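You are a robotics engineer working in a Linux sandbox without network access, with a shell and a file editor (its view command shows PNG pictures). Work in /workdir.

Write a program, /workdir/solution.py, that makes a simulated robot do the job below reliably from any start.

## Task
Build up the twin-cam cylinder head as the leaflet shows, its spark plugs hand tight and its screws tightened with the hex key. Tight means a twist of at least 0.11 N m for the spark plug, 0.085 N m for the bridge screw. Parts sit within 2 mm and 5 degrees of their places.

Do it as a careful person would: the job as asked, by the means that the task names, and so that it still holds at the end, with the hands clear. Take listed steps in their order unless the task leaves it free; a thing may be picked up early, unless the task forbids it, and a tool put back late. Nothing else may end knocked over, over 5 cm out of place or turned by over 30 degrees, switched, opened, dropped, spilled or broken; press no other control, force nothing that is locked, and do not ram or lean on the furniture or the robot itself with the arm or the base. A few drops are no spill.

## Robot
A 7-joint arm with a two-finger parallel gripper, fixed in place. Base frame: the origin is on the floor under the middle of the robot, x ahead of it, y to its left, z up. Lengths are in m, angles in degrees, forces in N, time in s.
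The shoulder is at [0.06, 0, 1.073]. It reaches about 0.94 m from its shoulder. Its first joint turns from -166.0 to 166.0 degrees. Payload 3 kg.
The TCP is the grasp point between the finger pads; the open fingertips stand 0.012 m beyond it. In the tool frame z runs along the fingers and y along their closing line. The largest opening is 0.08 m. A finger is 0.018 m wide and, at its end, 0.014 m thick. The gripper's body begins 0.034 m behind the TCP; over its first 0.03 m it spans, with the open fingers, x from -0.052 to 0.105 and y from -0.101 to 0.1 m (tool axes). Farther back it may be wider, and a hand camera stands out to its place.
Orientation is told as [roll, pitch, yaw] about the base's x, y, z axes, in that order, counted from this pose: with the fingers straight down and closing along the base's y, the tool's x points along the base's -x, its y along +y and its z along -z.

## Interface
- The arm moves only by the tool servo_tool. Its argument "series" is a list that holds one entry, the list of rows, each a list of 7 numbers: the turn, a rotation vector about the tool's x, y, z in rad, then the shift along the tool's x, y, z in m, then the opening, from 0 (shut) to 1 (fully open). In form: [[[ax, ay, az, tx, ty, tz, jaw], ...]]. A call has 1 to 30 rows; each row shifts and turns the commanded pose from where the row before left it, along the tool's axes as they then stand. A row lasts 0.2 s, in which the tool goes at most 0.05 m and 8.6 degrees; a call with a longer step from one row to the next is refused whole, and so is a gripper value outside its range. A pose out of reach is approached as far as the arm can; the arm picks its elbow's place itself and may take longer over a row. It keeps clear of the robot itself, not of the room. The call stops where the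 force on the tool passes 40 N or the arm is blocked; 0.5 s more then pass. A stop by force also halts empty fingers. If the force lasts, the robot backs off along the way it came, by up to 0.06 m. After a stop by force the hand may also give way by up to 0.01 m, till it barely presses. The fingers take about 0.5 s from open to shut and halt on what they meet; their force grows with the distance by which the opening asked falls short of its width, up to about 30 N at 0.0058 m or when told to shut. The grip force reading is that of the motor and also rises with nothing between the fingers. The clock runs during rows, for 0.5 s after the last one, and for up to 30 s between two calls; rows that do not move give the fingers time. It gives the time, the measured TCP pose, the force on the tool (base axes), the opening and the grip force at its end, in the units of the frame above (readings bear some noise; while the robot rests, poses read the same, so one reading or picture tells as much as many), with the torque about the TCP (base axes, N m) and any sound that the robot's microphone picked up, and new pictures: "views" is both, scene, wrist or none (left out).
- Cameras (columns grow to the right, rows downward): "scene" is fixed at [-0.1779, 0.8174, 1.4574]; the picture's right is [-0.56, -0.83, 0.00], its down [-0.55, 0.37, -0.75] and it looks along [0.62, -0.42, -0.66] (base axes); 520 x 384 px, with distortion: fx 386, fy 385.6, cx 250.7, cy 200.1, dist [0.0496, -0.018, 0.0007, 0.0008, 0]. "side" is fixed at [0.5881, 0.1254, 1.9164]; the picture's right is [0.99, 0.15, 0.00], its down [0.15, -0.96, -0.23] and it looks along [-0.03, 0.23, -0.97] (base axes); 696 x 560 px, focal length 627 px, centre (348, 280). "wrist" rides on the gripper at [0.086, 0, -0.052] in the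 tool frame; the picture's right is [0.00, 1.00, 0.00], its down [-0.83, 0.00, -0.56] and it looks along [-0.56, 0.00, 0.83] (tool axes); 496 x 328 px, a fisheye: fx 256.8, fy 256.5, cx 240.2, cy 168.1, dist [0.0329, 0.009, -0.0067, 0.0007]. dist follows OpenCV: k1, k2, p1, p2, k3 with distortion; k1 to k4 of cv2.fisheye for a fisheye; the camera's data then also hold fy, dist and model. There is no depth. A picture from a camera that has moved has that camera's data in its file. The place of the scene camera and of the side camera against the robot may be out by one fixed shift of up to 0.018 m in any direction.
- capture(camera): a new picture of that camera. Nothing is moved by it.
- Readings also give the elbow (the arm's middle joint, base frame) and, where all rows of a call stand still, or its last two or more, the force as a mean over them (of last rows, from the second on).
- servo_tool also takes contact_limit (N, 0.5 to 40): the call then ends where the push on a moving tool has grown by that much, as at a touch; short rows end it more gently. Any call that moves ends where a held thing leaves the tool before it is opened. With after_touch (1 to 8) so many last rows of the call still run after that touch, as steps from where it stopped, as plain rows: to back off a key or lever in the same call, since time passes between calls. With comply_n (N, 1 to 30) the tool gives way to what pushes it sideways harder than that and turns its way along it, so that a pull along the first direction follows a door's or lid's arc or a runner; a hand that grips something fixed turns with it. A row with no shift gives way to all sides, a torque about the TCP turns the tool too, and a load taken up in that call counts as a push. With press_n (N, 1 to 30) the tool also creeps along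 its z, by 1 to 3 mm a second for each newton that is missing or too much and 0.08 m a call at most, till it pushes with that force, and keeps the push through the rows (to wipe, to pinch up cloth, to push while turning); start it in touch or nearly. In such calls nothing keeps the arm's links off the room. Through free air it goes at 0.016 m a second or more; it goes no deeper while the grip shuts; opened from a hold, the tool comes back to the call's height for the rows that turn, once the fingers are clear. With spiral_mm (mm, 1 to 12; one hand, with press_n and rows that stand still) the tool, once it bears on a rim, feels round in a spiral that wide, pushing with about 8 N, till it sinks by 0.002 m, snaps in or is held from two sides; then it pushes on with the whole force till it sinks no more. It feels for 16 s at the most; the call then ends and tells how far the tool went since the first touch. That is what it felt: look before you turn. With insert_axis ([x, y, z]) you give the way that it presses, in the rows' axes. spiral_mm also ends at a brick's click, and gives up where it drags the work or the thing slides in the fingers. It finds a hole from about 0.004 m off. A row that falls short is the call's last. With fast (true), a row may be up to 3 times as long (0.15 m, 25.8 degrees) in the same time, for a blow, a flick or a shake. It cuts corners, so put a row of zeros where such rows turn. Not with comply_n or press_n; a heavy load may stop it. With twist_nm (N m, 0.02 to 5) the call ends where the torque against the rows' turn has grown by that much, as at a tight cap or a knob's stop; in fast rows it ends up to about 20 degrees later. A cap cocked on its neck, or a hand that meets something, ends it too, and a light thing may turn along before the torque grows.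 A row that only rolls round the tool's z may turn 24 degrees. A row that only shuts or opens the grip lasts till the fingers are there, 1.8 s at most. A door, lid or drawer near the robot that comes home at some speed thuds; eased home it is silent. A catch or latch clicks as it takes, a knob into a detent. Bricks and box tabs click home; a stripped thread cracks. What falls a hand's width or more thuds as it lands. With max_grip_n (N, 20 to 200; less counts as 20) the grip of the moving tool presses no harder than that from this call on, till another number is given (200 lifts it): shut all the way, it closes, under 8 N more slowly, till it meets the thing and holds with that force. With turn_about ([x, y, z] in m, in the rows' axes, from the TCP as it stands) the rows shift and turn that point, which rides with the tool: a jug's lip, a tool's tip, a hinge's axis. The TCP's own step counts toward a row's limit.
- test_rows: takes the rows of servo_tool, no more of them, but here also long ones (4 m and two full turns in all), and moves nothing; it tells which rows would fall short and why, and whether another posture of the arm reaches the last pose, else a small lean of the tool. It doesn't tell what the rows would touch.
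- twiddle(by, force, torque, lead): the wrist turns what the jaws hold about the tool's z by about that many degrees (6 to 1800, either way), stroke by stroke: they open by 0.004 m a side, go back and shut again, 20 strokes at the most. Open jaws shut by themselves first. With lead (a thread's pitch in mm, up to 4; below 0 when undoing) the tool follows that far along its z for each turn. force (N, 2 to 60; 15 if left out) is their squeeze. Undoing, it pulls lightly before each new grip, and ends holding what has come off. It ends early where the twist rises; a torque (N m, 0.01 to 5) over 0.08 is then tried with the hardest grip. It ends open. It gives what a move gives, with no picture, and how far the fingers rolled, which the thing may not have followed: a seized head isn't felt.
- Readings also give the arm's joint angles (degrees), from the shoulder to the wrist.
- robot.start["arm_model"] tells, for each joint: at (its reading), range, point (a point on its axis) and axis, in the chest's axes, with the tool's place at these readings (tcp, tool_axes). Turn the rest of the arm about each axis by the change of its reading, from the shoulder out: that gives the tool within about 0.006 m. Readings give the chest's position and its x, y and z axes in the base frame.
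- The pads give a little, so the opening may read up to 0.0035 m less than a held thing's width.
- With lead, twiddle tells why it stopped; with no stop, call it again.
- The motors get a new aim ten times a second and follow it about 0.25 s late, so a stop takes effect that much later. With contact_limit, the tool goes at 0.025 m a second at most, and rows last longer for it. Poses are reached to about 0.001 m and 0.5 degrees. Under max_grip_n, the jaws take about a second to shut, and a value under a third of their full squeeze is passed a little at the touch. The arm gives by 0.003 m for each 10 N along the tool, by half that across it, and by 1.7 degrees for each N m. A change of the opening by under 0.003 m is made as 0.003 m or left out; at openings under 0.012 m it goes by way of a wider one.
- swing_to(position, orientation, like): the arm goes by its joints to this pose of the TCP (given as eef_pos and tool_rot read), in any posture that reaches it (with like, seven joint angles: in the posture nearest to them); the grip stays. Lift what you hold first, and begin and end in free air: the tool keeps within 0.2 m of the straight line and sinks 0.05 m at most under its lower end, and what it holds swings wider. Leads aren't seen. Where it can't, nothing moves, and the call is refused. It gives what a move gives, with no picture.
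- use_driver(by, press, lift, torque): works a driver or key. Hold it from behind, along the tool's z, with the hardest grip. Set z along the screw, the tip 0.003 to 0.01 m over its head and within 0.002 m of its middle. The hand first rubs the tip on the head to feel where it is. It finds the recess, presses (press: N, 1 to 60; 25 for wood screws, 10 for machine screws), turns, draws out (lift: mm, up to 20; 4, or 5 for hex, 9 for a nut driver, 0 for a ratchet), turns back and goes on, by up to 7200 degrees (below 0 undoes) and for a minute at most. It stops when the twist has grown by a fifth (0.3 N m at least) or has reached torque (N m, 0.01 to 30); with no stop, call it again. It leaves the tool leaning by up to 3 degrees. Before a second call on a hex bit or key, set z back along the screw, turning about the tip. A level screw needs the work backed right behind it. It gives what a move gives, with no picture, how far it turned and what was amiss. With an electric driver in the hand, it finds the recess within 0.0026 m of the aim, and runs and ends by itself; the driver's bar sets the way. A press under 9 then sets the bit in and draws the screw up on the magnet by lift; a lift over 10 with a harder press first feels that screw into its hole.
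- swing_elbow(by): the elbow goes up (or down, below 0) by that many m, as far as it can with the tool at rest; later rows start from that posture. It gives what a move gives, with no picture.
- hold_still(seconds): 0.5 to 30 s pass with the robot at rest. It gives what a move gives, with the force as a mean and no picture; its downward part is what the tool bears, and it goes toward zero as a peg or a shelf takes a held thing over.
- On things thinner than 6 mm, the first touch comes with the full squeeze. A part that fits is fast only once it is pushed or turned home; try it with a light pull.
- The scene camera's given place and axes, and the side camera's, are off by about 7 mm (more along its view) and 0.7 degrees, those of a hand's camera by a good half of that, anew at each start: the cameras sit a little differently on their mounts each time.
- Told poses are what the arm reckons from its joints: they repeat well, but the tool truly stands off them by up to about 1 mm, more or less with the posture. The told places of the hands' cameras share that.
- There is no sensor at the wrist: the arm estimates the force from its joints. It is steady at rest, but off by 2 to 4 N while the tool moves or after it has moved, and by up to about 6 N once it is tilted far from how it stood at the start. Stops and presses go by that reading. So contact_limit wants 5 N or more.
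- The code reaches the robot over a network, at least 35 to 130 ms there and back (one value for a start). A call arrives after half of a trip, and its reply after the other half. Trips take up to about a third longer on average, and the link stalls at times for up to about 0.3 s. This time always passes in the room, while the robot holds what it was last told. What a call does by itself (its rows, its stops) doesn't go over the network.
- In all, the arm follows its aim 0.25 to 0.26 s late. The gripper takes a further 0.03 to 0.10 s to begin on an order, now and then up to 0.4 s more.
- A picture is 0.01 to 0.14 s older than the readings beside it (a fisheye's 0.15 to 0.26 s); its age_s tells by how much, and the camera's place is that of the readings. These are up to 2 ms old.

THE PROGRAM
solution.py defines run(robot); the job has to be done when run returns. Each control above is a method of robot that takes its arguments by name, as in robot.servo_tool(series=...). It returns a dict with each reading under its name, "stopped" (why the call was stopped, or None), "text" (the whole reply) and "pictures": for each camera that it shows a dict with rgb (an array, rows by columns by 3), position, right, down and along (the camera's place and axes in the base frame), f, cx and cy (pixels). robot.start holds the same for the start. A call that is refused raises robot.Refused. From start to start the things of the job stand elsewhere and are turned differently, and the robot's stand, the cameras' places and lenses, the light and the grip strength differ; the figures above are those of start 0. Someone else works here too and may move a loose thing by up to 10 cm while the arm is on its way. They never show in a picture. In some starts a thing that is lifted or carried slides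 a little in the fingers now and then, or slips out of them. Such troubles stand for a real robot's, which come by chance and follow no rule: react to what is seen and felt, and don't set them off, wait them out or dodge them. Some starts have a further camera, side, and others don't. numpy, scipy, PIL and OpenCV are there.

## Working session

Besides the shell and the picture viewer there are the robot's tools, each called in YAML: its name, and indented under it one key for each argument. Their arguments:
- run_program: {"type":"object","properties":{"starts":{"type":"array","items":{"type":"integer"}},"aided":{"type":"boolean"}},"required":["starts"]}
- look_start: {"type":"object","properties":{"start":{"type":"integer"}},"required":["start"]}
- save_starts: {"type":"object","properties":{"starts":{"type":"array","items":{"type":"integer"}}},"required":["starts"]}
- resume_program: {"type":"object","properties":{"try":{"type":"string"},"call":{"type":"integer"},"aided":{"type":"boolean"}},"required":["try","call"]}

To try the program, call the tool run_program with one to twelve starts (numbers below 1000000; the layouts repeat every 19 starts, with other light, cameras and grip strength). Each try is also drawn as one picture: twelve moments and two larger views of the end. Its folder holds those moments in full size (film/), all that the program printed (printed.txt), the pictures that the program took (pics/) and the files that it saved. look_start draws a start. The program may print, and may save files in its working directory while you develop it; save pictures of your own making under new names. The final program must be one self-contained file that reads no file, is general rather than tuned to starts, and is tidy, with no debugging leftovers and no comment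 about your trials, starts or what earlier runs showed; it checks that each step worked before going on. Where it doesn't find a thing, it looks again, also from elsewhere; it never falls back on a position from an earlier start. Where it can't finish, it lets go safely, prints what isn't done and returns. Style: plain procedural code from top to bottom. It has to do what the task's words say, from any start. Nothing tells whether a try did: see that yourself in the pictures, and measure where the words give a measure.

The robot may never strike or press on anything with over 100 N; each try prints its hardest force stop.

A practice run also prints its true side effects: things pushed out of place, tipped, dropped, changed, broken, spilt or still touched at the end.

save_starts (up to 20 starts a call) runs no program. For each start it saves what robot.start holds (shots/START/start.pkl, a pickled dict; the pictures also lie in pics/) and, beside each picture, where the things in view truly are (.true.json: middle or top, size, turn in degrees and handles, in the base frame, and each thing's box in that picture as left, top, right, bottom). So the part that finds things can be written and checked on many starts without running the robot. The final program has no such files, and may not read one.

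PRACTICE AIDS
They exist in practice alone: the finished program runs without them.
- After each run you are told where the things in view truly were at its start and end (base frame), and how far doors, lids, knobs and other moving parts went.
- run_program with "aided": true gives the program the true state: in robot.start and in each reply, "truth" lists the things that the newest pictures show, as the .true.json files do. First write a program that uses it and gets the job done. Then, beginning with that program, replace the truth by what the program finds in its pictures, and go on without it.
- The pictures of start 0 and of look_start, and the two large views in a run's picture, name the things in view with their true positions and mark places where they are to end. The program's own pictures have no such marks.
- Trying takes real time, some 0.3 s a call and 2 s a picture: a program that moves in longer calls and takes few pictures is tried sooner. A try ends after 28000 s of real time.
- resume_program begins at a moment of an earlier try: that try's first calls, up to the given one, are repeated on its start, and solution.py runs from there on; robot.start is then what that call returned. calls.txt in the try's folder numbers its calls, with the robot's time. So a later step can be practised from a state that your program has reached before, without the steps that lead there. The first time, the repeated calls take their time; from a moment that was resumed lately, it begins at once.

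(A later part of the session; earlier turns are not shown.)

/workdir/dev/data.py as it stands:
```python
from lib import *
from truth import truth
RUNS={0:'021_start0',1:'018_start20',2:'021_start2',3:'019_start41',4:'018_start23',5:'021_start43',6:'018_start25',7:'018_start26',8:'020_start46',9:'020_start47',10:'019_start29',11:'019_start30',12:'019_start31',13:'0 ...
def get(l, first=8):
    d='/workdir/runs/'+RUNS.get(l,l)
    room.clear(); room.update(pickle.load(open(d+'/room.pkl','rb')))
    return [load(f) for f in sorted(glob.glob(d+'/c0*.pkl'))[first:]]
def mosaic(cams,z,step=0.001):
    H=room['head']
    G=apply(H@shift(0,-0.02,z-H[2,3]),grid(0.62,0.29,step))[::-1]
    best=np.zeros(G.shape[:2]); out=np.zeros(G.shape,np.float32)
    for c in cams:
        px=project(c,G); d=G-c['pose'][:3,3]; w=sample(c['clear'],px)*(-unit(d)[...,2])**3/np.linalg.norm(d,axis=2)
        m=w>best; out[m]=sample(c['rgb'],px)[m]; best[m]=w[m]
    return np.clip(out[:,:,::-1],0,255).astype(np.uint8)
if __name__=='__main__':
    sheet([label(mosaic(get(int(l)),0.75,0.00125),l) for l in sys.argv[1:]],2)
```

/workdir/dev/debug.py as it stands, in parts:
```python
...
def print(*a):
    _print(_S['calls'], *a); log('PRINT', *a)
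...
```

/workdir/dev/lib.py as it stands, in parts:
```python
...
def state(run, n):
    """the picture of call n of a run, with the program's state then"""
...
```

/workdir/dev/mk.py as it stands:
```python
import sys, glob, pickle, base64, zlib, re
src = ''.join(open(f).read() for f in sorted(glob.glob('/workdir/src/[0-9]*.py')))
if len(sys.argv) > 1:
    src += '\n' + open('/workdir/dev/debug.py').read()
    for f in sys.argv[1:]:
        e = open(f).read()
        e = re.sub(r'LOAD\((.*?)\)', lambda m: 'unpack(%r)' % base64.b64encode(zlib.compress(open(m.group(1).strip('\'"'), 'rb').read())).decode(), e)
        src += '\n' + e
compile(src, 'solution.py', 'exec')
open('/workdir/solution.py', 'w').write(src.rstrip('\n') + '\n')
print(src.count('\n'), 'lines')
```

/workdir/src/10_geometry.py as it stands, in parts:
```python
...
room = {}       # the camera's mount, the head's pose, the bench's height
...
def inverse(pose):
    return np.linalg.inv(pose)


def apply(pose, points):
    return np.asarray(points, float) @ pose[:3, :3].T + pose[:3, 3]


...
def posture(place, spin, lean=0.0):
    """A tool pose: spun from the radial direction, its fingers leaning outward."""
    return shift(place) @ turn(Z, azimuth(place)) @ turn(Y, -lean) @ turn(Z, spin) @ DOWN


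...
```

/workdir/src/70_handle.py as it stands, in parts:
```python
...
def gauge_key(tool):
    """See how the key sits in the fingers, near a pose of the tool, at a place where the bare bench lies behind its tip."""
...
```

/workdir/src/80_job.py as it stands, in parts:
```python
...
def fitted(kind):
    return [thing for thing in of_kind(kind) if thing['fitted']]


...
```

```bash
cd /workdir/dev; export OMP_NUM_THREADS=1 OPENBLAS_NUM_THREADS=1; (python3 det.py 0 4 8 > /tmp/d1.txt 2>&1 &) ; python3 det.py 2 9 16; sleep 5; cat /tmp/d1.txt; cat > t37.py <<'EOF'
from pl import *
import lib
cam=state('026_start29',567)
lib.travel=lambda p,*a:print((apply(inverse(room['head']),p[:3,3])*1000).round()); lib.look=lambda:None; lib.gauge=lambda c:0
for s in fitted('screw'): gauge_key(posture(apply(s['pose'], 0.165 * Z), 45))
EOF
python3 t37.py; cd ..; python3 dev/mk.py dev/none.py
```

```text
2 51 missing [] [] [('stand', 0.92)] [array([  0.2,  -0.1, 114.5])]
9 45 missing [] ['inlet cam [-0.1 -0.3  0.5] tilt 91 88'] [('stand', 0.92)] [array([ -0.2,   0.2, 112.7])]
16 44 missing [] [] [('stand', 0.98)] [array([ -0.2,  -0.1, 112.3])]
0 45 missing [] [] [('stand', 0.77)] [array([  0.4,  -0.3, 112.4])]
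4 44 missing [] ['inlet cam [-0.2  0.2  1.7] tilt 81 66', 'exhaust cam [ 2.  -0.7  0.2] tilt 0 2'] [('inlet cam', 0.57), ('large tappet', 0.6), ('stand', 0.89)] [array([  0. ,  -0.2, 112.1])]
8 44 missing [] ['inlet cam [-0.   0.6  0.5] tilt 149 155', 'screw [-0.4 -0.5 -0.6] tilt 107 99'] [('screw', 0.0), ('stand', 0.89)] [array([  0. ,   0.5, 113.2])]
[ -88. -144.  186.]
[-88.  64. 186.]
[188. -64. 186.]
[ 88.  64. 186.]
2105 lines
```

run_program:
  starts: [0,2,22,23,24,25,26,27,28,30,31,14]
  aided: true

```text
start 0: the program ran to its end; ended at 1706 s after 663 calls; force stops 0; side effects: none; picture: runs/027_start0/film.png
truly, at the start (base frame, m): large tappet middle [0.404, 0.539, 0.752], turned -155.0 degrees; large tappet middle [0.351, 0.584, 0.752], turned -72.0 degrees; large tappet middle [0.489, 0.376, 0.752], turned 19.0 degrees; large tappet middle [0.26, 0.649, 0.752], turned 178.0 degrees; small tappet middle [0.361, 0.445, 0.752], turned -87.0 degrees; small tappet middle [0.471, 0.293, 0.752], turned -98.0 degrees; small tappet middle [0.419, 0.474, 0.752], turned 132.0 degrees; small tappet middle [0.214, 0.744, 0.752], turned -170.0 degrees; inlet camshaft middle [0.407, 0.655, 0.776], turned -40.0 degrees; exhaust camshaft middle [0.462, 0.713, 0.776], turned -40.0 degrees; bearing bridge middle [0.791, 0.272, 0.749], turned 74.0 degrees; bearing bridge middle [0.925, 0.088, 0.749], turned -130.0 degrees; spark plug middle [0.543, 0.181, 0.75], turned 136.0 degrees; spark plug middle [0.739, 0.202, 0.75], turned -145.0 degrees; bridge screw middle [0.803, 0.447, 0.744], turned 114.0 degrees; bridge screw middle [0.672, 0.107, 0.744], turned 27.0 degrees
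truly, at the end (base frame, m): large tappet middle [0.716, 0.419, 0.819], turned -130.0 degrees; large tappet middle [0.632, 0.504, 0.819], turned 173.0 degrees; large tappet middle [0.691, 0.444, 0.819], turned -25.0 degrees; large tappet middle [0.656, 0.479, 0.819], turned -7.0 degrees; small tappet middle [0.571, 0.443, 0.819], turned -142.0 degrees; small tappet middle [0.596, 0.418, 0.819], turned 117.0 degrees; small tappet middle [0.655, 0.359, 0.819], turned -166.0 degrees; small tappet middle [0.631, 0.383, 0.819], turned -54.0 degrees; inlet camshaft middle [0.664, 0.471, 0.844], turned -45.0 degrees; exhaust camshaft middle [0.607, 0.407, 0.844], turned -45.0 degrees; bearing bridge middle [0.581, 0.493, 0.854], turned 135.0 degrees; bearing bridge middle [0.706, 0.369, 0.854], turned -45.0 degrees; spark plug middle [0.614, 0.461, 0.848], turned 167.0 degrees; spark plug middle [0.673, 0.402, 0.848], turned -159.0 degrees; bridge screw middle [0.803, 0.447, 0.744], turned 114.0 degrees; bridge screw middle [0.536, 0.448, 0.859], turned -80.0 degrees
521 Trying again: the screw lies where neither the hand nor the key gets at it
547 Trying again: the screw lies where neither the hand nor the key gets at it
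572 Trying again: the screw lies where neither the hand nor the key gets at it
597 Trying again: the screw lies where neither the hand nor the key gets at it
620 Trying again: the screw lies where neither the hand nor the key gets at it
644 Trying again: the screw lies where neither the hand nor the key gets at it
644 Stopped: a step failed again and again
663 Not done: screw, 1 not fitted and 3 not known to be tight
663 Not done: the key is not known to be back in its stand
663 end t=1706 cpu=165

start 2: the program ran to its end; ended at 2743 s after 1038 calls; force stops 0; side effects: none; picture: runs/027_start2/film.png
truly, at the start (base frame, m): large tappet middle [0.574, 0.169, 0.752], turned -38.0 degrees; large tappet middle [0.496, 0.015, 0.752], turned 67.0 degrees; large tappet middle [0.548, 0.299, 0.752], turned 24.0 degrees; large tappet middle [0.485, 0.118, 0.752], turned 28.0 degrees; small tappet middle [0.718, 0.321, 0.752], turned -123.0 degrees; small tappet middle [0.463, -0.135, 0.752], turned -45.0 degrees; small tappet middle [0.55, 0.041, 0.752], turned 28.0 degrees; small tappet middle [0.524, -0.124, 0.752], turned 35.0 degrees; inlet camshaft middle [0.677, 0.13, 0.776], turned -102.0 degrees; exhaust camshaft middle [0.754, 0.108, 0.776], turned -102.0 degrees; bearing bridge middle [0.471, -0.232, 0.749], turned 63.0 degrees; bearing bridge middle [0.647, -0.388, 0.749], turned -73.0 degrees; spark plug middle [0.654, -0.633, 0.75], turned -103.0 degrees; spark plug middle [0.706, -0.297, 0.75], turned -107.0 degrees; bridge screw middle [0.601, -0.452, 0.744], turned 108.0 degrees; bridge screw middle [0.442, -0.559, 0.744], turned 105.0 degrees
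truly, at the end (base frame, m): large tappet middle [0.703, -0.091, 0.819], turned -57.0 degrees; large tappet middle [0.703, -0.175, 0.819], turned 98.0 degrees; large tappet middle [0.703, -0.125, 0.819], turned 136.0 degrees; large tappet middle [0.703, -0.21, 0.819], turned 7.0 degrees; small tappet middle [0.617, -0.21, 0.819], turned 24.0 degrees; small tappet middle [0.617, -0.125, 0.819], turned -3.0 degrees; small tappet middle [0.617, -0.09, 0.819], turned 18.0 degrees; small tappet middle [0.617, -0.175, 0.819], turned 5.0 degrees; inlet camshaft middle [0.703, -0.137, 0.844], turned -90.0 degrees; exhaust camshaft middle [0.617, -0.143, 0.844], turned -90.0 degrees; bearing bridge middle [0.66, -0.062, 0.854], turned -90.0 degrees; bearing bridge middle [0.66, -0.238, 0.854], turned -90.0 degrees; spark plug middle [0.66, -0.108, 0.848], turned 7.0 degrees; spark plug middle [0.66, -0.192, 0.848], turned -145.0 degrees; bridge screw middle [0.724, -0.062, 0.859], turned -55.0 degrees; bridge screw middle [0.596, -0.062, 0.859], turned -165.0 degrees
169 Trying again: the large tappet has slipped out of the fingers
273 Trying again: the small tappet has slipped out of the fingers
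418 Trying again: the small tappet has slipped out of the fingers
597 Trying again: the inlet cam has slipped out of the fingers
613 Trying again: the inlet cam has slid in the fingers
811 Trying again: the screw lies where neither the hand nor the key gets at it
904 Trying again: the screw lies where neither the hand nor the key gets at it
925 Trying again: the screw lies where neither the hand nor the key gets at it
949 Trying again: the screw lies where neither the hand nor the key gets at it
972 Trying again: the screw lies where neither the hand nor the key gets at it
996 Trying again: the screw lies where neither the hand nor the key gets at it
1020 Trying again: the screw lies where neither the hand nor the key gets at it
1020 Stopped: a step failed again and again
1038 Not done: screw, 1 not fitted and 3 not known to be tight
1038 Not done: the key is not known to be back in its stand
1038 end t=2742 cpu=301

start 22: the program ran to its end; ended at 2828 s after 801 calls; force stops 1, the hardest at 42 N; side effects: none; picture: runs/027_start22/film.png
truly, at the start (base frame, m): large tappet middle [0.527, 0.426, 0.752], turned -138.0 degrees; large tappet middle [0.495, 0.291, 0.752], turned 83.0 degrees; large tappet middle [0.531, 0.23, 0.752], turned 154.0 degrees; large tappet middle [0.539, 0.355, 0.752], turned -178.0 degrees; small tappet middle [0.469, 0.192, 0.752], turned 174.0 degrees; small tappet middle [0.689, 0.407, 0.752], turned -86.0 degrees; small tappet middle [0.42, 0.192, 0.752], turned -82.0 degrees; small tappet middle [0.54, 0.495, 0.752], turned 117.0 degrees; inlet camshaft middle [0.49, 0.039, 0.759], turned 88.0 degrees; exhaust camshaft middle [0.761, 0.251, 0.776], turned -103.0 degrees; bearing bridge middle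 [0.676, -0.292, 0.749], turned -105.0 degrees; bearing bridge middle [0.726, -0.226, 0.749], turned 78.0 degrees; spark plug middle [0.545, -0.041, 0.75], turned -19.0 degrees; spark plug middle [0.599, -0.193, 0.75], turned 7.0 degrees; bridge screw middle [0.429, -0.112, 0.744], turned -172.0 degrees; bridge screw middle [0.667, -0.143, 0.744], turned 104.0 degrees
truly, at the end (base frame, m): large tappet middle [0.703, -0.059, 0.819], turned -158.0 degrees; large tappet middle [0.703, 0.025, 0.819], turned -167.0 degrees; large tappet middle [0.703, 0.06, 0.819], turned 124.0 degrees; large tappet middle [0.703, -0.025, 0.819], turned -108.0 degrees; small tappet middle [0.617, -0.024, 0.819], turned 173.0 degrees; small tappet middle [0.617, -0.06, 0.819], turned -46.0 degrees; small tappet middle [0.617, 0.059, 0.819], turned -22.0 degrees; small tappet middle [0.617, 0.025, 0.819], turned 157.0 degrees; inlet camshaft middle [0.703, 0.014, 0.844], turned -90.0 degrees; exhaust camshaft middle [0.617, 0.008, 0.844], turned -90.0 degrees; bearing bridge middle [0.66, -0.088, 0.853], turned -90.0 degrees; bearing bridge middle [0.66, 0.088, 0.853], turned 90.0 degrees; spark plug middle [0.66, -0.042, 0.848], turned 46.0 degrees; spark plug middle [0.66, 0.042, 0.848], turned -109.0 degrees; bridge screw middle [0.596, 0.088, 0.853], turned 19.0 degrees; bridge screw middle [0.724, -0.088, 0.853], turned -146.0 degrees
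801 end t=2828 cpu=210

start 23: the program ran to its end; ended at 421 s after 117 calls; force stops 0; side effects: none; picture: runs/027_start23/film.png
truly, at the start (base frame, m): large tappet middle [0.247, 0.514, 0.752], turned 118.0 degrees; large tappet middle [0.357, 0.166, 0.752], turned 91.0 degrees; large tappet middle [0.298, 0.244, 0.752], turned 130.0 degrees; large tappet middle [0.447, 0.033, 0.752], turned -43.0 degrees; small tappet middle [0.257, 0.335, 0.752], turned -64.0 degrees; small tappet middle [0.445, 0.281, 0.752], turned 146.0 degrees; small tappet middle [0.343, 0.373, 0.752], turned 21.0 degrees; small tappet middle [0.348, 0.268, 0.752], turned -93.0 degrees; inlet camshaft middle [0.509, 0.291, 0.759], turned -136.0 degrees; exhaust camshaft middle [0.473, 0.486, 0.776], turned -44.0 degrees; bearing bridge middle [0.58, -0.093, 0.749], turned -125.0 degrees; bearing bridge middle [0.804, 0.04, 0.749], turned -57.0 degrees; spark plug middle [0.905, -0.17, 0.75], turned 9.0 degrees; spark plug middle [0.538, 0.081, 0.75], turned -54.0 degrees; bridge screw middle [0.736, 0.266, 0.744], turned 17.0 degrees; bridge screw middle [0.76, 0.074, 0.744], turned -25.0 degrees
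truly, at the end (base frame, m): large tappet middle [0.247, 0.514, 0.752], turned 118.0 degrees; large tappet middle [0.357, 0.166, 0.752], turned 91.0 degrees; large tappet middle [0.298, 0.244, 0.752], turned 130.0 degrees; large tappet middle [0.447, 0.033, 0.752], turned -43.0 degrees; small tappet middle [0.257, 0.335, 0.752], turned -64.0 degrees; small tappet middle [0.445, 0.281, 0.752], turned 146.0 degrees; small tappet middle [0.343, 0.373, 0.752], turned 21.0 degrees; small tappet middle [0.348, 0.268, 0.752], turned -93.0 degrees; inlet camshaft middle [0.509, 0.291, 0.759], turned -136.0 degrees; exhaust camshaft middle [0.473, 0.486, 0.776], turned -44.0 degrees; bearing bridge middle [0.58, -0.093, 0.749], turned -125.0 degrees; bearing bridge middle [0.804, 0.04, 0.749], turned -57.0 degrees; spark plug middle [0.905, -0.17, 0.75], turned 9.0 degrees; spark plug middle [0.578, 0.214, 0.848], turned 76.0 degrees; bridge screw middle [0.736, 0.266, 0.744], turned 17.0 degrees; bridge screw middle [0.76, 0.074, 0.744], turned -25.0 degrees
97 Trying again: it found no way there; nothing moved
100 Trying again: it found no way there; nothing moved
104 Trying again: it found no way there; nothing moved
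108 Trying again: it found no way there; nothing moved
112 Trying again: it found no way there; nothing moved
116 Trying again: it found no way there; nothing moved
116 Stopped: a step failed again and again
117 Not done: plug, 1 not fitted and 0 not known to be tight
117 Not done: large tappet, 4 not fitted and 0 not known to be tight
117 Not done: small tappet, 4 not fitted and 0 not known to be tight
117 Not done: inlet cam, 1 not fitted and 0 not known to be tight
117 Not done: exhaust cam, 1 not fitted and 0 not known to be tight
117 Not done: bridge, 2 not fitted and 0 not known to be tight
117 Not done: screw, 4 not fitted and 0 not known to be tight
117 Not done: the key is not known to be back in its stand
117 end t=420 cpu=91

start 24: the program ran to its end; ended at 2420 s after 678 calls; force stops 2, the hardest at 44 N; side effects: none; picture: runs/027_start24/film.png
truly, at the start (base frame, m): large tappet middle [0.164, 0.689, 0.752], turned 18.0 degrees; large tappet middle [0.081, 0.703, 0.752], turned -157.0 degrees; large tappet middle [0.141, 0.765, 0.752], turned 60.0 degrees; large tappet middle [0.161, 0.573, 0.752], turned -133.0 degrees; small tappet middle [0.322, 0.38, 0.752], turned 39.0 degrees; small tappet middle [0.273, 0.588, 0.752], turned -98.0 degrees; small tappet middle [0.038, 0.665, 0.752], turned 115.0 degrees; small tappet middle [0.242, 0.524, 0.752], turned -25.0 degrees; inlet camshaft middle [0.279, 0.753, 0.776], turned -56.0 degrees; exhaust camshaft middle [0.348, 0.793, 0.776], turned -56.0 degrees; bearing bridge middle [0.626, 0.398, 0.749], turned -30.0 degrees; bearing bridge middle [0.665, 0.252, 0.749], turned -120.0 degrees; spark plug middle [0.733, 0.438, 0.75], turned 53.0 degrees; spark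 plug middle [0.416, 0.361, 0.75], turned 76.0 degrees; bridge screw middle [0.346, 0.622, 0.744], turned -177.0 degrees; bridge screw middle [0.292, 0.491, 0.744], turned -155.0 degrees
truly, at the end (base frame, m): large tappet middle [0.455, 0.61, 0.819], turned -107.0 degrees; large tappet middle [0.514, 0.55, 0.819], turned 59.0 degrees; large tappet middle [0.539, 0.526, 0.819], turned -135.0 degrees; large tappet middle [0.479, 0.585, 0.819], turned 16.0 degrees; small tappet middle [0.419, 0.525, 0.819], turned -76.0 degrees; small tappet middle [0.478, 0.465, 0.819], turned -14.0 degrees; small tappet middle [0.394, 0.549, 0.819], turned 130.0 degrees; small tappet middle [0.453, 0.49, 0.819], turned -51.0 degrees; inlet camshaft middle [0.488, 0.577, 0.844], turned -45.0 degrees; exhaust camshaft middle [0.431, 0.512, 0.844], turned -45.0 degrees; bearing bridge middle [0.404, 0.6, 0.853], turned 135.0 degrees; bearing bridge middle [0.529, 0.475, 0.853], turned -45.0 degrees; spark plug middle [0.496, 0.508, 0.848], turned -146.0 degrees; spark plug middle [0.437, 0.567, 0.848], turned 39.0 degrees; bridge screw middle [0.574, 0.521, 0.853], turned 148.0 degrees; bridge screw middle [0.483, 0.43, 0.853], turned -146.0 degrees
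61 Trying again: the plug has slipped out of the fingers
678 end t=2420 cpu=157

start 25: the program ran to its end; ended at 2011 s after 755 calls; force stops 1, the hardest at 40 N; side effects: none; picture: runs/027_start25/film.png
truly, at the start (base frame, m): large tappet middle [-0.002, 0.774, 0.752], turned 58.0 degrees; large tappet middle [0.0, 0.614, 0.752], turned -48.0 degrees; large tappet middle [0.116, 0.53, 0.752], turned -4.0 degrees; large tappet middle [0.289, 0.369, 0.752], turned 97.0 degrees; small tappet middle [0.17, 0.468, 0.752], turned 35.0 degrees; small tappet middle [0.009, 0.519, 0.752], turned -141.0 degrees; small tappet middle [0.064, 0.727, 0.752], turned 97.0 degrees; small tappet middle [0.096, 0.469, 0.752], turned -155.0 degrees; inlet camshaft middle [0.527, 0.561, 0.759], turned 138.0 degrees; exhaust camshaft middle [0.327, 0.736, 0.758], turned -48.0 degrees; bearing bridge middle [0.543, 0.304, 0.749], turned 59.0 degrees; bearing bridge middle [0.479, 0.267, 0.749], turned -137.0 degrees; spark plug middle [0.45, 0.093, 0.75], turned -143.0 degrees; spark plug middle [0.675, 0.094, 0.75], turned -111.0 degrees; bridge screw middle [0.387, 0.354, 0.752], turned -36.0 degrees; bridge screw middle [0.648, 0.437, 0.744], turned 22.0 degrees
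truly, at the end (base frame, m): large tappet middle [0.385, 0.539, 0.819], turned -78.0 degrees; large tappet middle [0.444, 0.48, 0.819], turned -92.0 degrees; large tappet middle [0.409, 0.514, 0.819], turned 179.0 degrees; large tappet middle [0.469, 0.455, 0.819], turned -147.0 degrees; small tappet middle [0.323, 0.478, 0.819], turned 169.0 degrees; small tappet middle [0.383, 0.419, 0.819], turned -175.0 degrees; small tappet middle [0.348, 0.453, 0.819], turned 12.0 degrees; small tappet middle [0.408, 0.394, 0.819], turned -160.0 degrees; inlet camshaft middle [0.417, 0.506, 0.844], turned -45.0 degrees; exhaust camshaft middle [0.36, 0.442, 0.844], turned -45.0 degrees; bearing bridge middle [0.334, 0.529, 0.854], turned 135.0 degrees; bearing bridge middle [0.458, 0.404, 0.854], turned -45.0 degrees; spark plug middle [0.366, 0.496, 0.848], turned -66.0 degrees; spark plug middle [0.426, 0.437, 0.848], turned -154.0 degrees; bridge screw middle [0.387, 0.354, 0.752], turned -36.0 degrees; bridge screw middle [0.288, 0.484, 0.859], turned -34.0 degrees
378 Trying again: the inlet cam has slid in the fingers
399 Trying again: the inlet cam has slid in the fingers
418 Trying again: the inlet cam has slid in the fingers
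434 Trying again: it found no way there; nothing moved
443 Trying again: the inlet cam has slid in the fingers
619 Trying again: the screw lies where neither the hand nor the key gets at it
645 Trying again: the screw lies where neither the hand nor the key gets at it
670 Trying again: the screw lies where neither the hand nor the key gets at it
691 Trying again: the screw lies where neither the hand nor the key gets at it
715 Trying again: the screw lies where neither the hand nor the key gets at it
739 Trying again: the screw lies where neither the hand nor the key gets at it
739 Stopped: a step failed again and again
755 Not done: screw, 1 not fitted and 3 not known to be tight
755 Not done: the key is not known to be back in its stand
755 end t=2011 cpu=235

start 26: the program ran to its end; ended at 4847 s after 1894 calls; force stops 0; side effects: none; picture: runs/027_start26/film.png
truly, at the start (base frame, m): large tappet middle [0.68, 0.416, 0.752], turned 164.0 degrees; large tappet middle [0.34, 0.489, 0.752], turned -109.0 degrees; large tappet middle [0.285, 0.547, 0.752], turned 159.0 degrees; large tappet middle [0.265, 0.175, 0.752], turned -152.0 degrees; small tappet middle [0.313, 0.4, 0.752], turned -114.0 degrees; small tappet middle [0.447, 0.69, 0.752], turned 84.0 degrees; small tappet middle [0.286, 0.236, 0.752], turned 176.0 degrees; small tappet middle [0.271, 0.298, 0.752], turned -37.0 degrees; inlet camshaft middle [0.445, 0.49, 0.776], turned -101.0 degrees; exhaust camshaft middle [0.523, 0.469, 0.776], turned -101.0 degrees; bearing bridge middle [0.435, 0.04, 0.749], turned 109.0 degrees; bearing bridge middle [0.608, 0.203, 0.749], turned 170.0 degrees; spark plug middle [0.434, -0.114, 0.75], turned -127.0 degrees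; spark plug middle [0.547, 0.058, 0.75], turned 134.0 degrees; bridge screw middle [0.318, 0.1, 0.744], turned -108.0 degrees; bridge screw middle [0.242, -0.248, 0.744], turned -168.0 degrees
truly, at the end (base frame, m): large tappet middle [0.68, 0.416, 0.752], turned 164.0 degrees; large tappet middle [0.34, 0.489, 0.752], turned -109.0 degrees; large tappet middle [0.285, 0.547, 0.752], turned 159.0 degrees; large tappet middle [0.265, 0.175, 0.752], turned -152.0 degrees; small tappet middle [0.313, 0.4, 0.752], turned -114.0 degrees; small tappet middle [0.447, 0.69, 0.752], turned 84.0 degrees; small tappet middle [0.286, 0.236, 0.752], turned 176.0 degrees; small tappet middle [0.271, 0.298, 0.752], turned -37.0 degrees; inlet camshaft middle [0.445, 0.49, 0.776], turned -101.0 degrees; exhaust camshaft middle [0.523, 0.469, 0.776], turned -101.0 degrees; bearing bridge middle [0.435, 0.04, 0.749], turned 109.0 degrees; bearing bridge middle [0.608, 0.203, 0.749], turned 170.0 degrees; spark plug middle [0.434, -0.114, 0.75], turned -127.0 degrees; spark plug middle [0.53, 0.053, 0.75], turned 134.0 degrees; bridge screw middle [0.318, 0.1, 0.744], turned -108.0 degrees; bridge screw middle [0.242, -0.248, 0.744], turned -168.0 degrees
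234 Trying again: the arm did not get there: stopped in row 4: the held thing left the tool; the commanded pose is now the measured one
718 Trying again: no plug could be taken
1139 Trying again: the arm did not get there: stopped in row 4: the held thing left the tool; the commanded pose is now the measured one
1401 Trying again: the arm did not get there: stopped in row 4: the held thing left the tool; the commanded pose is now the measured one
1878 Trying again: no plug could be taken
1885 Trying again: the arm did not get there: stopped in row 4: the held thing left the tool; the commanded pose is now the measured one
1885 Stopped: a step failed again and again
1886 Trying again: the key has slipped out of the fingers
1894 Not done: plug, 2 not fitted and 0 not known to be tight
1894 Not done: large tappet, 4 not fitted and 0 not known to be tight
1894 Not done: small tappet, 4 not fitted and 0 not known to be tight
1894 Not done: inlet cam, 1 not fitted and 0 not known to be tight
1894 Not done: exhaust cam, 1 not fitted and 0 not known to be tight
1894 Not done: bridge, 2 not fitted and 0 not known to be tight
1894 Not done: screw, 4 not fitted and 0 not known to be tight
1894 Not done: the key is not known to be back in its stand
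1894 end t=4847 cpu=829

start 27: the program ran to its end; ended at 1378 s after 484 calls; force stops 0; side effects: ch inlet cam on the floor; picture: runs/027_start27/film.png
truly, at the start (base frame, m): large tappet middle [0.178, 0.667, 0.752], turned 35.0 degrees; large tappet middle [0.231, 0.63, 0.752], turned 92.0 degrees; large tappet middle [0.1, 0.568, 0.752], turned 7.0 degrees; large tappet middle [0.001, 0.736, 0.752], turned -62.0 degrees; small tappet middle [0.089, 0.642, 0.752], turned -172.0 degrees; small tappet middle [0.181, 0.765, 0.752], turned -34.0 degrees; small tappet middle [0.038, 0.612, 0.752], turned 150.0 degrees; small tappet middle [0.151, 0.61, 0.752], turned -106.0 degrees; inlet camshaft middle [0.319, 0.398, 0.759], turned 152.0 degrees; exhaust camshaft middle [0.352, 0.807, 0.776], turned -49.0 degrees; bearing bridge middle [0.592, 0.396, 0.749], turned 141.0 degrees; bearing bridge middle [0.655, 0.563, 0.749], turned 47.0 degrees; spark plug middle [0.741, 0.166, 0.75], turned -162.0 degrees; spark plug middle [0.699, 0.423, 0.75], turned -61.0 degrees; bridge screw middle [0.596, 0.551, 0.749], turned 71.0 degrees; bridge screw middle [0.479, 0.33, 0.744], turned -78.0 degrees
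truly, at the end (base frame, m): large tappet middle [0.515, 0.551, 0.819], turned 78.0 degrees; large tappet middle [0.539, 0.526, 0.819], turned 136.0 degrees; large tappet middle [0.48, 0.585, 0.819], turned -89.0 degrees; large tappet middle [0.455, 0.61, 0.819], turned -108.0 degrees; small tappet middle [0.478, 0.465, 0.819], turned 122.0 degrees; small tappet middle [0.419, 0.525, 0.819], turned 81.0 degrees; small tappet middle [0.394, 0.549, 0.819], turned -175.0 degrees; small tappet middle [0.454, 0.49, 0.819], turned -20.0 degrees; inlet camshaft middle [-0.136, 0.585, 0.019], turned 159.0 degrees; exhaust camshaft middle [0.352, 0.807, 0.776], turned -49.0 degrees; bearing bridge middle [0.592, 0.396, 0.749], turned 141.0 degrees; bearing bridge middle [0.655, 0.563, 0.749], turned 47.0 degrees; spark plug middle [0.437, 0.567, 0.848], turned 75.0 degrees; spark plug middle [0.496, 0.508, 0.848], turned -157.0 degrees; bridge screw middle [0.596, 0.551, 0.749], turned 71.0 degrees; bridge screw middle [0.479, 0.33, 0.744], turned -78.0 degrees
483 Stopped: no inlet cam is to be found
484 Not done: inlet cam, 1 not fitted and 0 not known to be tight
484 Not done: exhaust cam, 1 not fitted and 0 not known to be tight
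484 Not done: bridge, 2 not fitted and 0 not known to be tight
484 Not done: screw, 4 not fitted and 0 not known to be tight
484 Not done: the key is not known to be back in its stand
484 end t=1378 cpu=160

start 28: the program ran to its end; ended at 3178 s after 1166 calls; force stops 0; side effects: none; picture: runs/027_start28/film.png
truly, at the start (base frame, m): large tappet middle [0.91, 0.201, 0.752], turned -8.0 degrees; large tappet middle [0.492, 0.073, 0.752], turned -99.0 degrees; large tappet middle [0.577, 0.109, 0.752], turned 121.0 degrees; large tappet middle [0.493, -0.127, 0.752], turned 1.0 degrees; small tappet middle [0.585, 0.216, 0.752], turned 120.0 degrees; small tappet middle [0.577, -0.068, 0.752], turned 104.0 degrees; small tappet middle [0.552, 0.358, 0.752], turned 141.0 degrees; small tappet middle [0.782, 0.384, 0.752], turned 20.0 degrees; inlet camshaft middle [0.668, 0.062, 0.759], turned -4.0 degrees; exhaust camshaft middle [0.771, 0.217, 0.776], turned -90.0 degrees; bearing bridge middle [0.732, -0.271, 0.749], turned -80.0 degrees; bearing bridge middle [0.741, -0.359, 0.749], turned -108.0 degrees; spark plug middle [0.483, -0.322, 0.75], turned 28.0 degrees; spark plug middle [0.599, -0.251, 0.75], turned -115.0 degrees; bridge screw middle [0.704, -0.461, 0.744], turned -124.0 degrees; bridge screw middle [0.54, -0.539, 0.744], turned -126.0 degrees
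truly, at the end (base frame, m): large tappet middle [0.753, -0.16, 0.819], turned -27.0 degrees; large tappet middle [0.753, -0.076, 0.819], turned 82.0 degrees; large tappet middle [0.753, -0.125, 0.819], turned 119.0 degrees; large tappet middle [0.753, -0.041, 0.819], turned 12.0 degrees; small tappet middle [0.667, -0.075, 0.819], turned 130.0 degrees; small tappet middle [0.667, -0.125, 0.819], turned 75.0 degrees; small tappet middle [0.667, -0.04, 0.819], turned -169.0 degrees; small tappet middle [0.667, -0.159, 0.819], turned 139.0 degrees; inlet camshaft middle [0.564, 0.201, 0.759], turned 90.0 degrees; exhaust camshaft middle [0.771, 0.217, 0.776], turned -90.0 degrees; bearing bridge middle [0.732, -0.271, 0.749], turned -80.0 degrees; bearing bridge middle [0.741, -0.359, 0.749], turned -108.0 degrees; spark plug middle [0.71, -0.058, 0.848], turned 120.0 degrees; spark plug middle [0.71, -0.142, 0.848], turned 154.0 degrees; bridge screw middle [0.704, -0.461, 0.744], turned -124.0 degrees; bridge screw middle [0.54, -0.539, 0.744], turned -126.0 degrees
635 Trying again: no inlet cam could be taken
953 Trying again: no inlet cam could be taken
1090 Trying again: the inlet cam has slipped out of the fingers
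1114 Trying again: the inlet cam does not go into its place
1135 Trying again: the inlet cam has slid in the fingers
1155 Trying again: the inlet cam has slid in the fingers
1155 Stopped: a step failed again and again
1166 Not done: inlet cam, 1 not fitted and 0 not known to be tight
1166 Not done: exhaust cam, 1 not fitted and 0 not known to be tight
1166 Not done: bridge, 2 not fitted and 0 not known to be tight
1166 Not done: screw, 4 not fitted and 0 not known to be tight
1166 Not done: the key is not known to be back in its stand
1166 end t=3178 cpu=420

start 30: the program ran to its end; ended at 2314 s after 648 calls; force stops 0; side effects: none; picture: runs/027_start30/film.png
truly, at the start (base frame, m): large tappet middle [0.372, 0.334, 0.752], turned -62.0 degrees; large tappet middle [0.119, 0.493, 0.752], turned 177.0 degrees; large tappet middle [0.126, 0.662, 0.752], turned -102.0 degrees; large tappet middle [0.281, 0.471, 0.752], turned -101.0 degrees; small tappet middle [0.179, 0.517, 0.752], turned -17.0 degrees; small tappet middle [0.5, 0.606, 0.752], turned -177.0 degrees; small tappet middle [0.228, 0.44, 0.752], turned 95.0 degrees; small tappet middle [0.396, 0.257, 0.752], turned 3.0 degrees; inlet camshaft middle [0.302, 0.561, 0.776], turned -51.0 degrees; exhaust camshaft middle [0.368, 0.607, 0.776], turned -51.0 degrees; bearing bridge middle [0.713, 0.324, 0.749], turned -19.0 degrees; bearing bridge middle [0.811, 0.266, 0.749], turned 110.0 degrees; spark plug middle [0.448, 0.202, 0.75], turned -81.0 degrees; spark plug middle [0.513, 0.244, 0.75], turned -118.0 degrees; bridge screw middle [0.426, 0.3, 0.744], turned -89.0 degrees; bridge screw middle [0.792, 0.006, 0.744], turned -178.0 degrees
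truly, at the end (base frame, m): large tappet middle [0.55, 0.444, 0.819], turned 93.0 degrees; large tappet middle [0.526, 0.469, 0.819], turned -178.0 degrees; large tappet middle [0.585, 0.409, 0.819], turned -6.0 degrees; large tappet middle [0.61, 0.385, 0.819], turned 164.0 degrees; small tappet middle [0.524, 0.348, 0.819], turned 108.0 degrees; small tappet middle [0.549, 0.324, 0.819], turned -40.0 degrees; small tappet middle [0.465, 0.408, 0.819], turned 101.0 degrees; small tappet middle [0.49, 0.383, 0.819], turned -3.0 degrees; inlet camshaft middle [0.558, 0.436, 0.844], turned -45.0 degrees; exhaust camshaft middle [0.501, 0.372, 0.844], turned -45.0 degrees; bearing bridge middle [0.6, 0.334, 0.853], turned -46.0 degrees; bearing bridge middle [0.475, 0.458, 0.853], turned -45.0 degrees; spark plug middle [0.508, 0.426, 0.848], turned -74.0 degrees; spark plug middle [0.567, 0.367, 0.848], turned -142.0 degrees; bridge screw middle [0.645, 0.379, 0.853], turned 88.0 degrees; bridge screw middle [0.52, 0.504, 0.853], turned -13.0 degrees
527 Trying again: the screw has slipped out of the fingers
648 end t=2314 cpu=142

start 31: the program ran to its end; ended at 1342 s after 471 calls; force stops 0; side effects: none; picture: runs/027_start31/film.png
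truly, at the start (base frame, m): large tappet middle [0.216, 0.418, 0.752], turned 61.0 degrees; large tappet middle [0.178, 0.554, 0.752], turned 26.0 degrees; large tappet middle [0.153, 0.638, 0.752], turned -10.0 degrees; large tappet middle [0.616, 0.522, 0.752], turned -113.0 degrees; small tappet middle [0.303, 0.416, 0.752], turned -176.0 degrees; small tappet middle [0.323, 0.323, 0.752], turned -178.0 degrees; small tappet middle [0.53, 0.617, 0.752], turned -99.0 degrees; small tappet middle [0.29, 0.477, 0.752], turned 169.0 degrees; inlet camshaft middle [0.322, 0.574, 0.776], turned -52.0 degrees; exhaust camshaft middle [0.388, 0.618, 0.776], turned -52.0 degrees; bearing bridge middle [0.692, 0.427, 0.749], turned -154.0 degrees; bearing bridge middle [0.535, 0.091, 0.749], turned 57.0 degrees; spark plug middle [0.64, 0.317, 0.752], turned -83.0 degrees; spark plug middle [0.467, 0.181, 0.75], turned 142.0 degrees; bridge screw middle [0.4, 0.331, 0.744], turned -152.0 degrees; bridge screw middle [0.632, -0.03, 0.744], turned -89.0 degrees
truly, at the end (base frame, m): large tappet middle [0.55, 0.444, 0.819], turned -15.0 degrees; large tappet middle [0.585, 0.409, 0.819], turned -108.0 degrees; large tappet middle [0.526, 0.469, 0.819], turned -64.0 degrees; large tappet middle [0.609, 0.385, 0.819], turned 133.0 degrees; small tappet middle [0.465, 0.408, 0.819], turned -31.0 degrees; small tappet middle [0.489, 0.383, 0.819], turned 58.0 degrees; small tappet middle [0.524, 0.349, 0.819], turned 96.0 degrees; small tappet middle [0.549, 0.324, 0.819], turned -90.0 degrees; inlet camshaft middle [1.021, 0.538, 0.759], turned 163.0 degrees; exhaust camshaft middle [0.388, 0.618, 0.776], turned -52.0 degrees; bearing bridge middle [0.692, 0.427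, 0.749], turned -154.0 degrees; bearing bridge middle [0.535, 0.091, 0.749], turned 57.0 degrees; spark plug middle [0.567, 0.367, 0.848], turned 74.0 degrees; spark plug middle [0.508, 0.426, 0.848], turned 33.0 degrees; bridge screw middle [0.4, 0.331, 0.744], turned -152.0 degrees; bridge screw middle [0.632, -0.03, 0.744], turned -89.0 degrees
85 Trying again: the plug has slipped out of the fingers
349 Trying again: the arm did not get there: None
371 Trying again: the inlet cam has slipped out of the fingers
470 Stopped: no inlet cam is to be found
471 Not done: inlet cam, 1 not fitted and 0 not known to be tight
471 Not done: exhaust cam, 1 not fitted and 0 not known to be tight
471 Not done: bridge, 2 not fitted and 0 not known to be tight
471 Not done: screw, 4 not fitted and 0 not known to be tight
471 Not done: the key is not known to be back in its stand
471 end t=1342 cpu=155

start 14: the program ran to its end; ended at 2278 s after 619 calls; force stops 1, the hardest at 49 N; side effects: none; picture: runs/027_start14/film.png
truly, at the start (base frame, m): large tappet middle [0.393, 0.581, 0.752], turned 96.0 degrees; large tappet middle [0.35, 0.314, 0.752], turned 71.0 degrees; large tappet middle [0.341, 0.741, 0.752], turned -120.0 degrees; large tappet middle [0.339, 0.528, 0.752], turned 64.0 degrees; small tappet middle [0.405, 0.7, 0.752], turned -10.0 degrees; small tappet middle [0.704, 0.561, 0.752], turned 20.0 degrees; small tappet middle [0.383, 0.419, 0.752], turned 115.0 degrees; small tappet middle [0.355, 0.625, 0.752], turned -1.0 degrees; inlet camshaft middle [0.532, 0.618, 0.776], turned -85.0 degrees; exhaust camshaft middle [0.612, 0.619, 0.776], turned -85.0 degrees; bearing bridge middle [0.394, -0.196, 0.749], turned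 85.0 degrees; bearing bridge middle [0.701, -0.012, 0.749], turned 163.0 degrees; spark plug middle [0.619, 0.112, 0.75], turned -174.0 degrees; spark plug middle [0.387, 0.211, 0.75], turned 90.0 degrees; bridge screw middle [0.718, 0.235, 0.744], turned 21.0 degrees; bridge screw middle [0.481, 0.136, 0.744], turned -171.0 degrees
truly, at the end (base frame, m): large tappet middle [0.603, 0.324, 0.819], turned -2.0 degrees; large tappet middle [0.603, 0.359, 0.819], turned 90.0 degrees; large tappet middle [0.603, 0.24, 0.819], turned -31.0 degrees; large tappet middle [0.603, 0.276, 0.819], turned -146.0 degrees; small tappet middle [0.517, 0.275, 0.819], turned 42.0 degrees; small tappet middle [0.517, 0.24, 0.819], turned 63.0 degrees; small tappet middle [0.517, 0.359, 0.819], turned 84.0 degrees; small tappet middle [0.517, 0.324, 0.819], turned -101.0 degrees; inlet camshaft middle [0.603, 0.313, 0.844], turned -90.0 degrees; exhaust camshaft middle [0.517, 0.308, 0.844], turned -90.0 degrees; bearing bridge middle [0.56, 0.212, 0.853], turned -90.0 degrees; bearing bridge middle [0.56, 0.388, 0.853], turned -90.0 degrees; spark plug middle [0.56, 0.342, 0.848], turned -94.0 degrees; spark plug middle [0.56, 0.258, 0.848], turned 165.0 degrees; bridge screw middle [0.624, 0.212, 0.853], turned -163.0 degrees; bridge screw middle [0.624, 0.388, 0.853], turned -63.0 degrees
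494 Trying again: the screw has slipped out of the fingers
619 end t=2278 cpu=131
```

```bash
cd /workdir; for r in 0 2 22 23 24 25 26 27 28 30 31 14; do echo -n "$r: "; ls -la --time-style=full-iso runs/027_start$r/c0*.pkl | awk '{print substr($7,1,5)}' | sed -n '1p;$p' | tr '\n' ' '; done; echo; grep -H "force.*\(40\|pass\)" runs/027_start{22,24,25,14}/log.txt | grep -v "as much" | cut -c1-250; W=150 dev/lg 027_start23 80 101
```

```text
0: 23:29 23:53 2: 23:29 00:05 22: 23:29 00:09 23: 23:29 23:38 24: 23:29 00:04 25: 23:29 23:57 26: 23:29 00:07 27: 23:29 23:49 28: 23:29 00:04 30: 23:29 00:03 31: 23:29 23:49 14: 23:29 00:02 
runs/027_start22/log.txt: 766  2552    * servo_tool <87.9 -63.1 148.3|0.02 -0.03 -1.00> F [ 1.5  0.5 -0.9] stopped in row 10: force passed its limit at 42 N (the readings are from after the stop); the commanded pose is now the measured one
runs/027_start24/log.txt: 620  1790    * servo_tool <-87.5 -63.6 151.9|0.01 0.00 -1.00> F [0.2 0.1 2.9] stopped in row 10: force passed its limit at 42 N (the readings are from after the stop); the commanded pose is now the measured one
runs/027_start24/log.txt: 643  2136      * servo_tool <87.8 -65.8 150.9|0.00 -0.00 -1.00> F [0.6 0.6 1.1] stopped in row 2: force passed its limit at 44 N (the readings are from after the stop); the commanded pose is now the measured one
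runs/027_start25/log.txt: 144   574        * servo_tool <-55.2 40.1 23.6|0.20 -0.17 -0.97> F [ 0.4 -0.7  0.4] stopped in row 9: force passed its limit at 40 N (the readings are from after the stop); the commanded pose is now the measured one
runs/027_start14/log.txt: 583  2048      * servo_tool <89.9 -68.1 150.4|-0.00 0.01 -1.00> F [-0.8  0.8  3.8] stopped in row 2: force passed its limit at 49 N (the readings are from after the stop); the commanded pose is now the measured one
 82 221 lower -> 0.001063 <-48.1 -2.3 47.4|0.77 0.28 -0.57> off [ 0. -0.1 1.1]
 85 225 refit -> 0.4571 plug<-47.4 -2.2 -5.7|0 0 1> [cam85] TRUE-me [4.2 2. 0. ] tilt 0 me 0.3
 85 225 sits -> True 
 85 225 tighten_plug plug<-47.4 -2.2 -5.7|0 0 1> <-42.0 0.0 -12.0|0 0 1>
 88 234 lower -> 9.22e-05 <-41.5 0.3 52.1|0 0 -1> off [ 0.6 -0.1 0.1]
 89 302 * twiddle <-41.9 -0.1 47.7|0 -0.01 -1> fingers rolled: 1260.0 | strokes: 8
 90 344 * twiddle <-41.5 -0.5 46.1|-0.01 0 -1> fingers rolled: 500.0 | strokes: 5 | stopped: it turns too hard, or the strokes slip, at about 0.18 N m
 93 348 refit -> 0.75 plug<-42.2 0.2 -11.4|0 0 1> [cam93] TRUE-me [-1.2 -0.2 -0.3] tilt 0 me 0.2
 93 348 sits -> True 
 93 348 tighten_plug -> True 
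 93 348 forget plug<-42.2 0.2 -11.4|0 0 1>
 93 348 install plug <42.0 0.0 -12.0|0 0 1> 0.006 0.006
 93 348 best_pick -> {cost=inf} 
 93 348 best_pick -> {cost=22.47 thing=plug<428.9 -20.3 -71.8|0.81 -0.58 0> number=229 tool=<464.0 -46.7 -65.4|0.49 0.08 -0.87> way=[ 0.566 -0.565 1. 
 93 348 approach plug<428.9 -20.3 -71.8|0.81 -0.58 0> <464.0 -46.7 -65.4|0.49 0.08 -0.87> 0.058 [ 0.566 -0.565 1. ]
 97 361 REFUSED swing_to it found no way there; nothing moved
 97 361 PRINT Trying again: it found no way there; nothing moved
 97 361 recover
 97 361 best_pick -> {cost=inf} 
 97 361 best_pick -> {cost=28.47 thing=plug<428.9 -20.3 -71.8|0.81 -0.58 0> number=229 tool=<464.0 -46.7 -65.4|0.49 0.08 -0.87> way=[ 0.566 -0.565 1. 
 97 361 approach plug<428.9 -20.3 -71.8|0.81 -0.58 0> <464.0 -46.7 -65.4|0.49 0.08 -0.87> 0.058 [ 0.566 -0.565 1. ]
 100 368 REFUSED swing_to it found no way there; nothing moved
 100 368 PRINT Trying again: it found no way there; nothing moved
 100 368 recover
 100 368 best_pick -> {cost=inf} 
 100 368 best_pick -> {cost=30.17 thing=plug<428.9 -20.3 -71.8|0.81 -0.58 0> number=228 tool=<464.0 -46.7 -65.4|0.49 0.08 -0.87> way=[ 0.566 -0.565 1.
 100 368 approach plug<428.9 -20.3 -71.8|0.81 -0.58 0> <464.0 -46.7 -65.4|0.49 0.08 -0.87> 0.058 [ 0.566 -0.565 1. ]
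```

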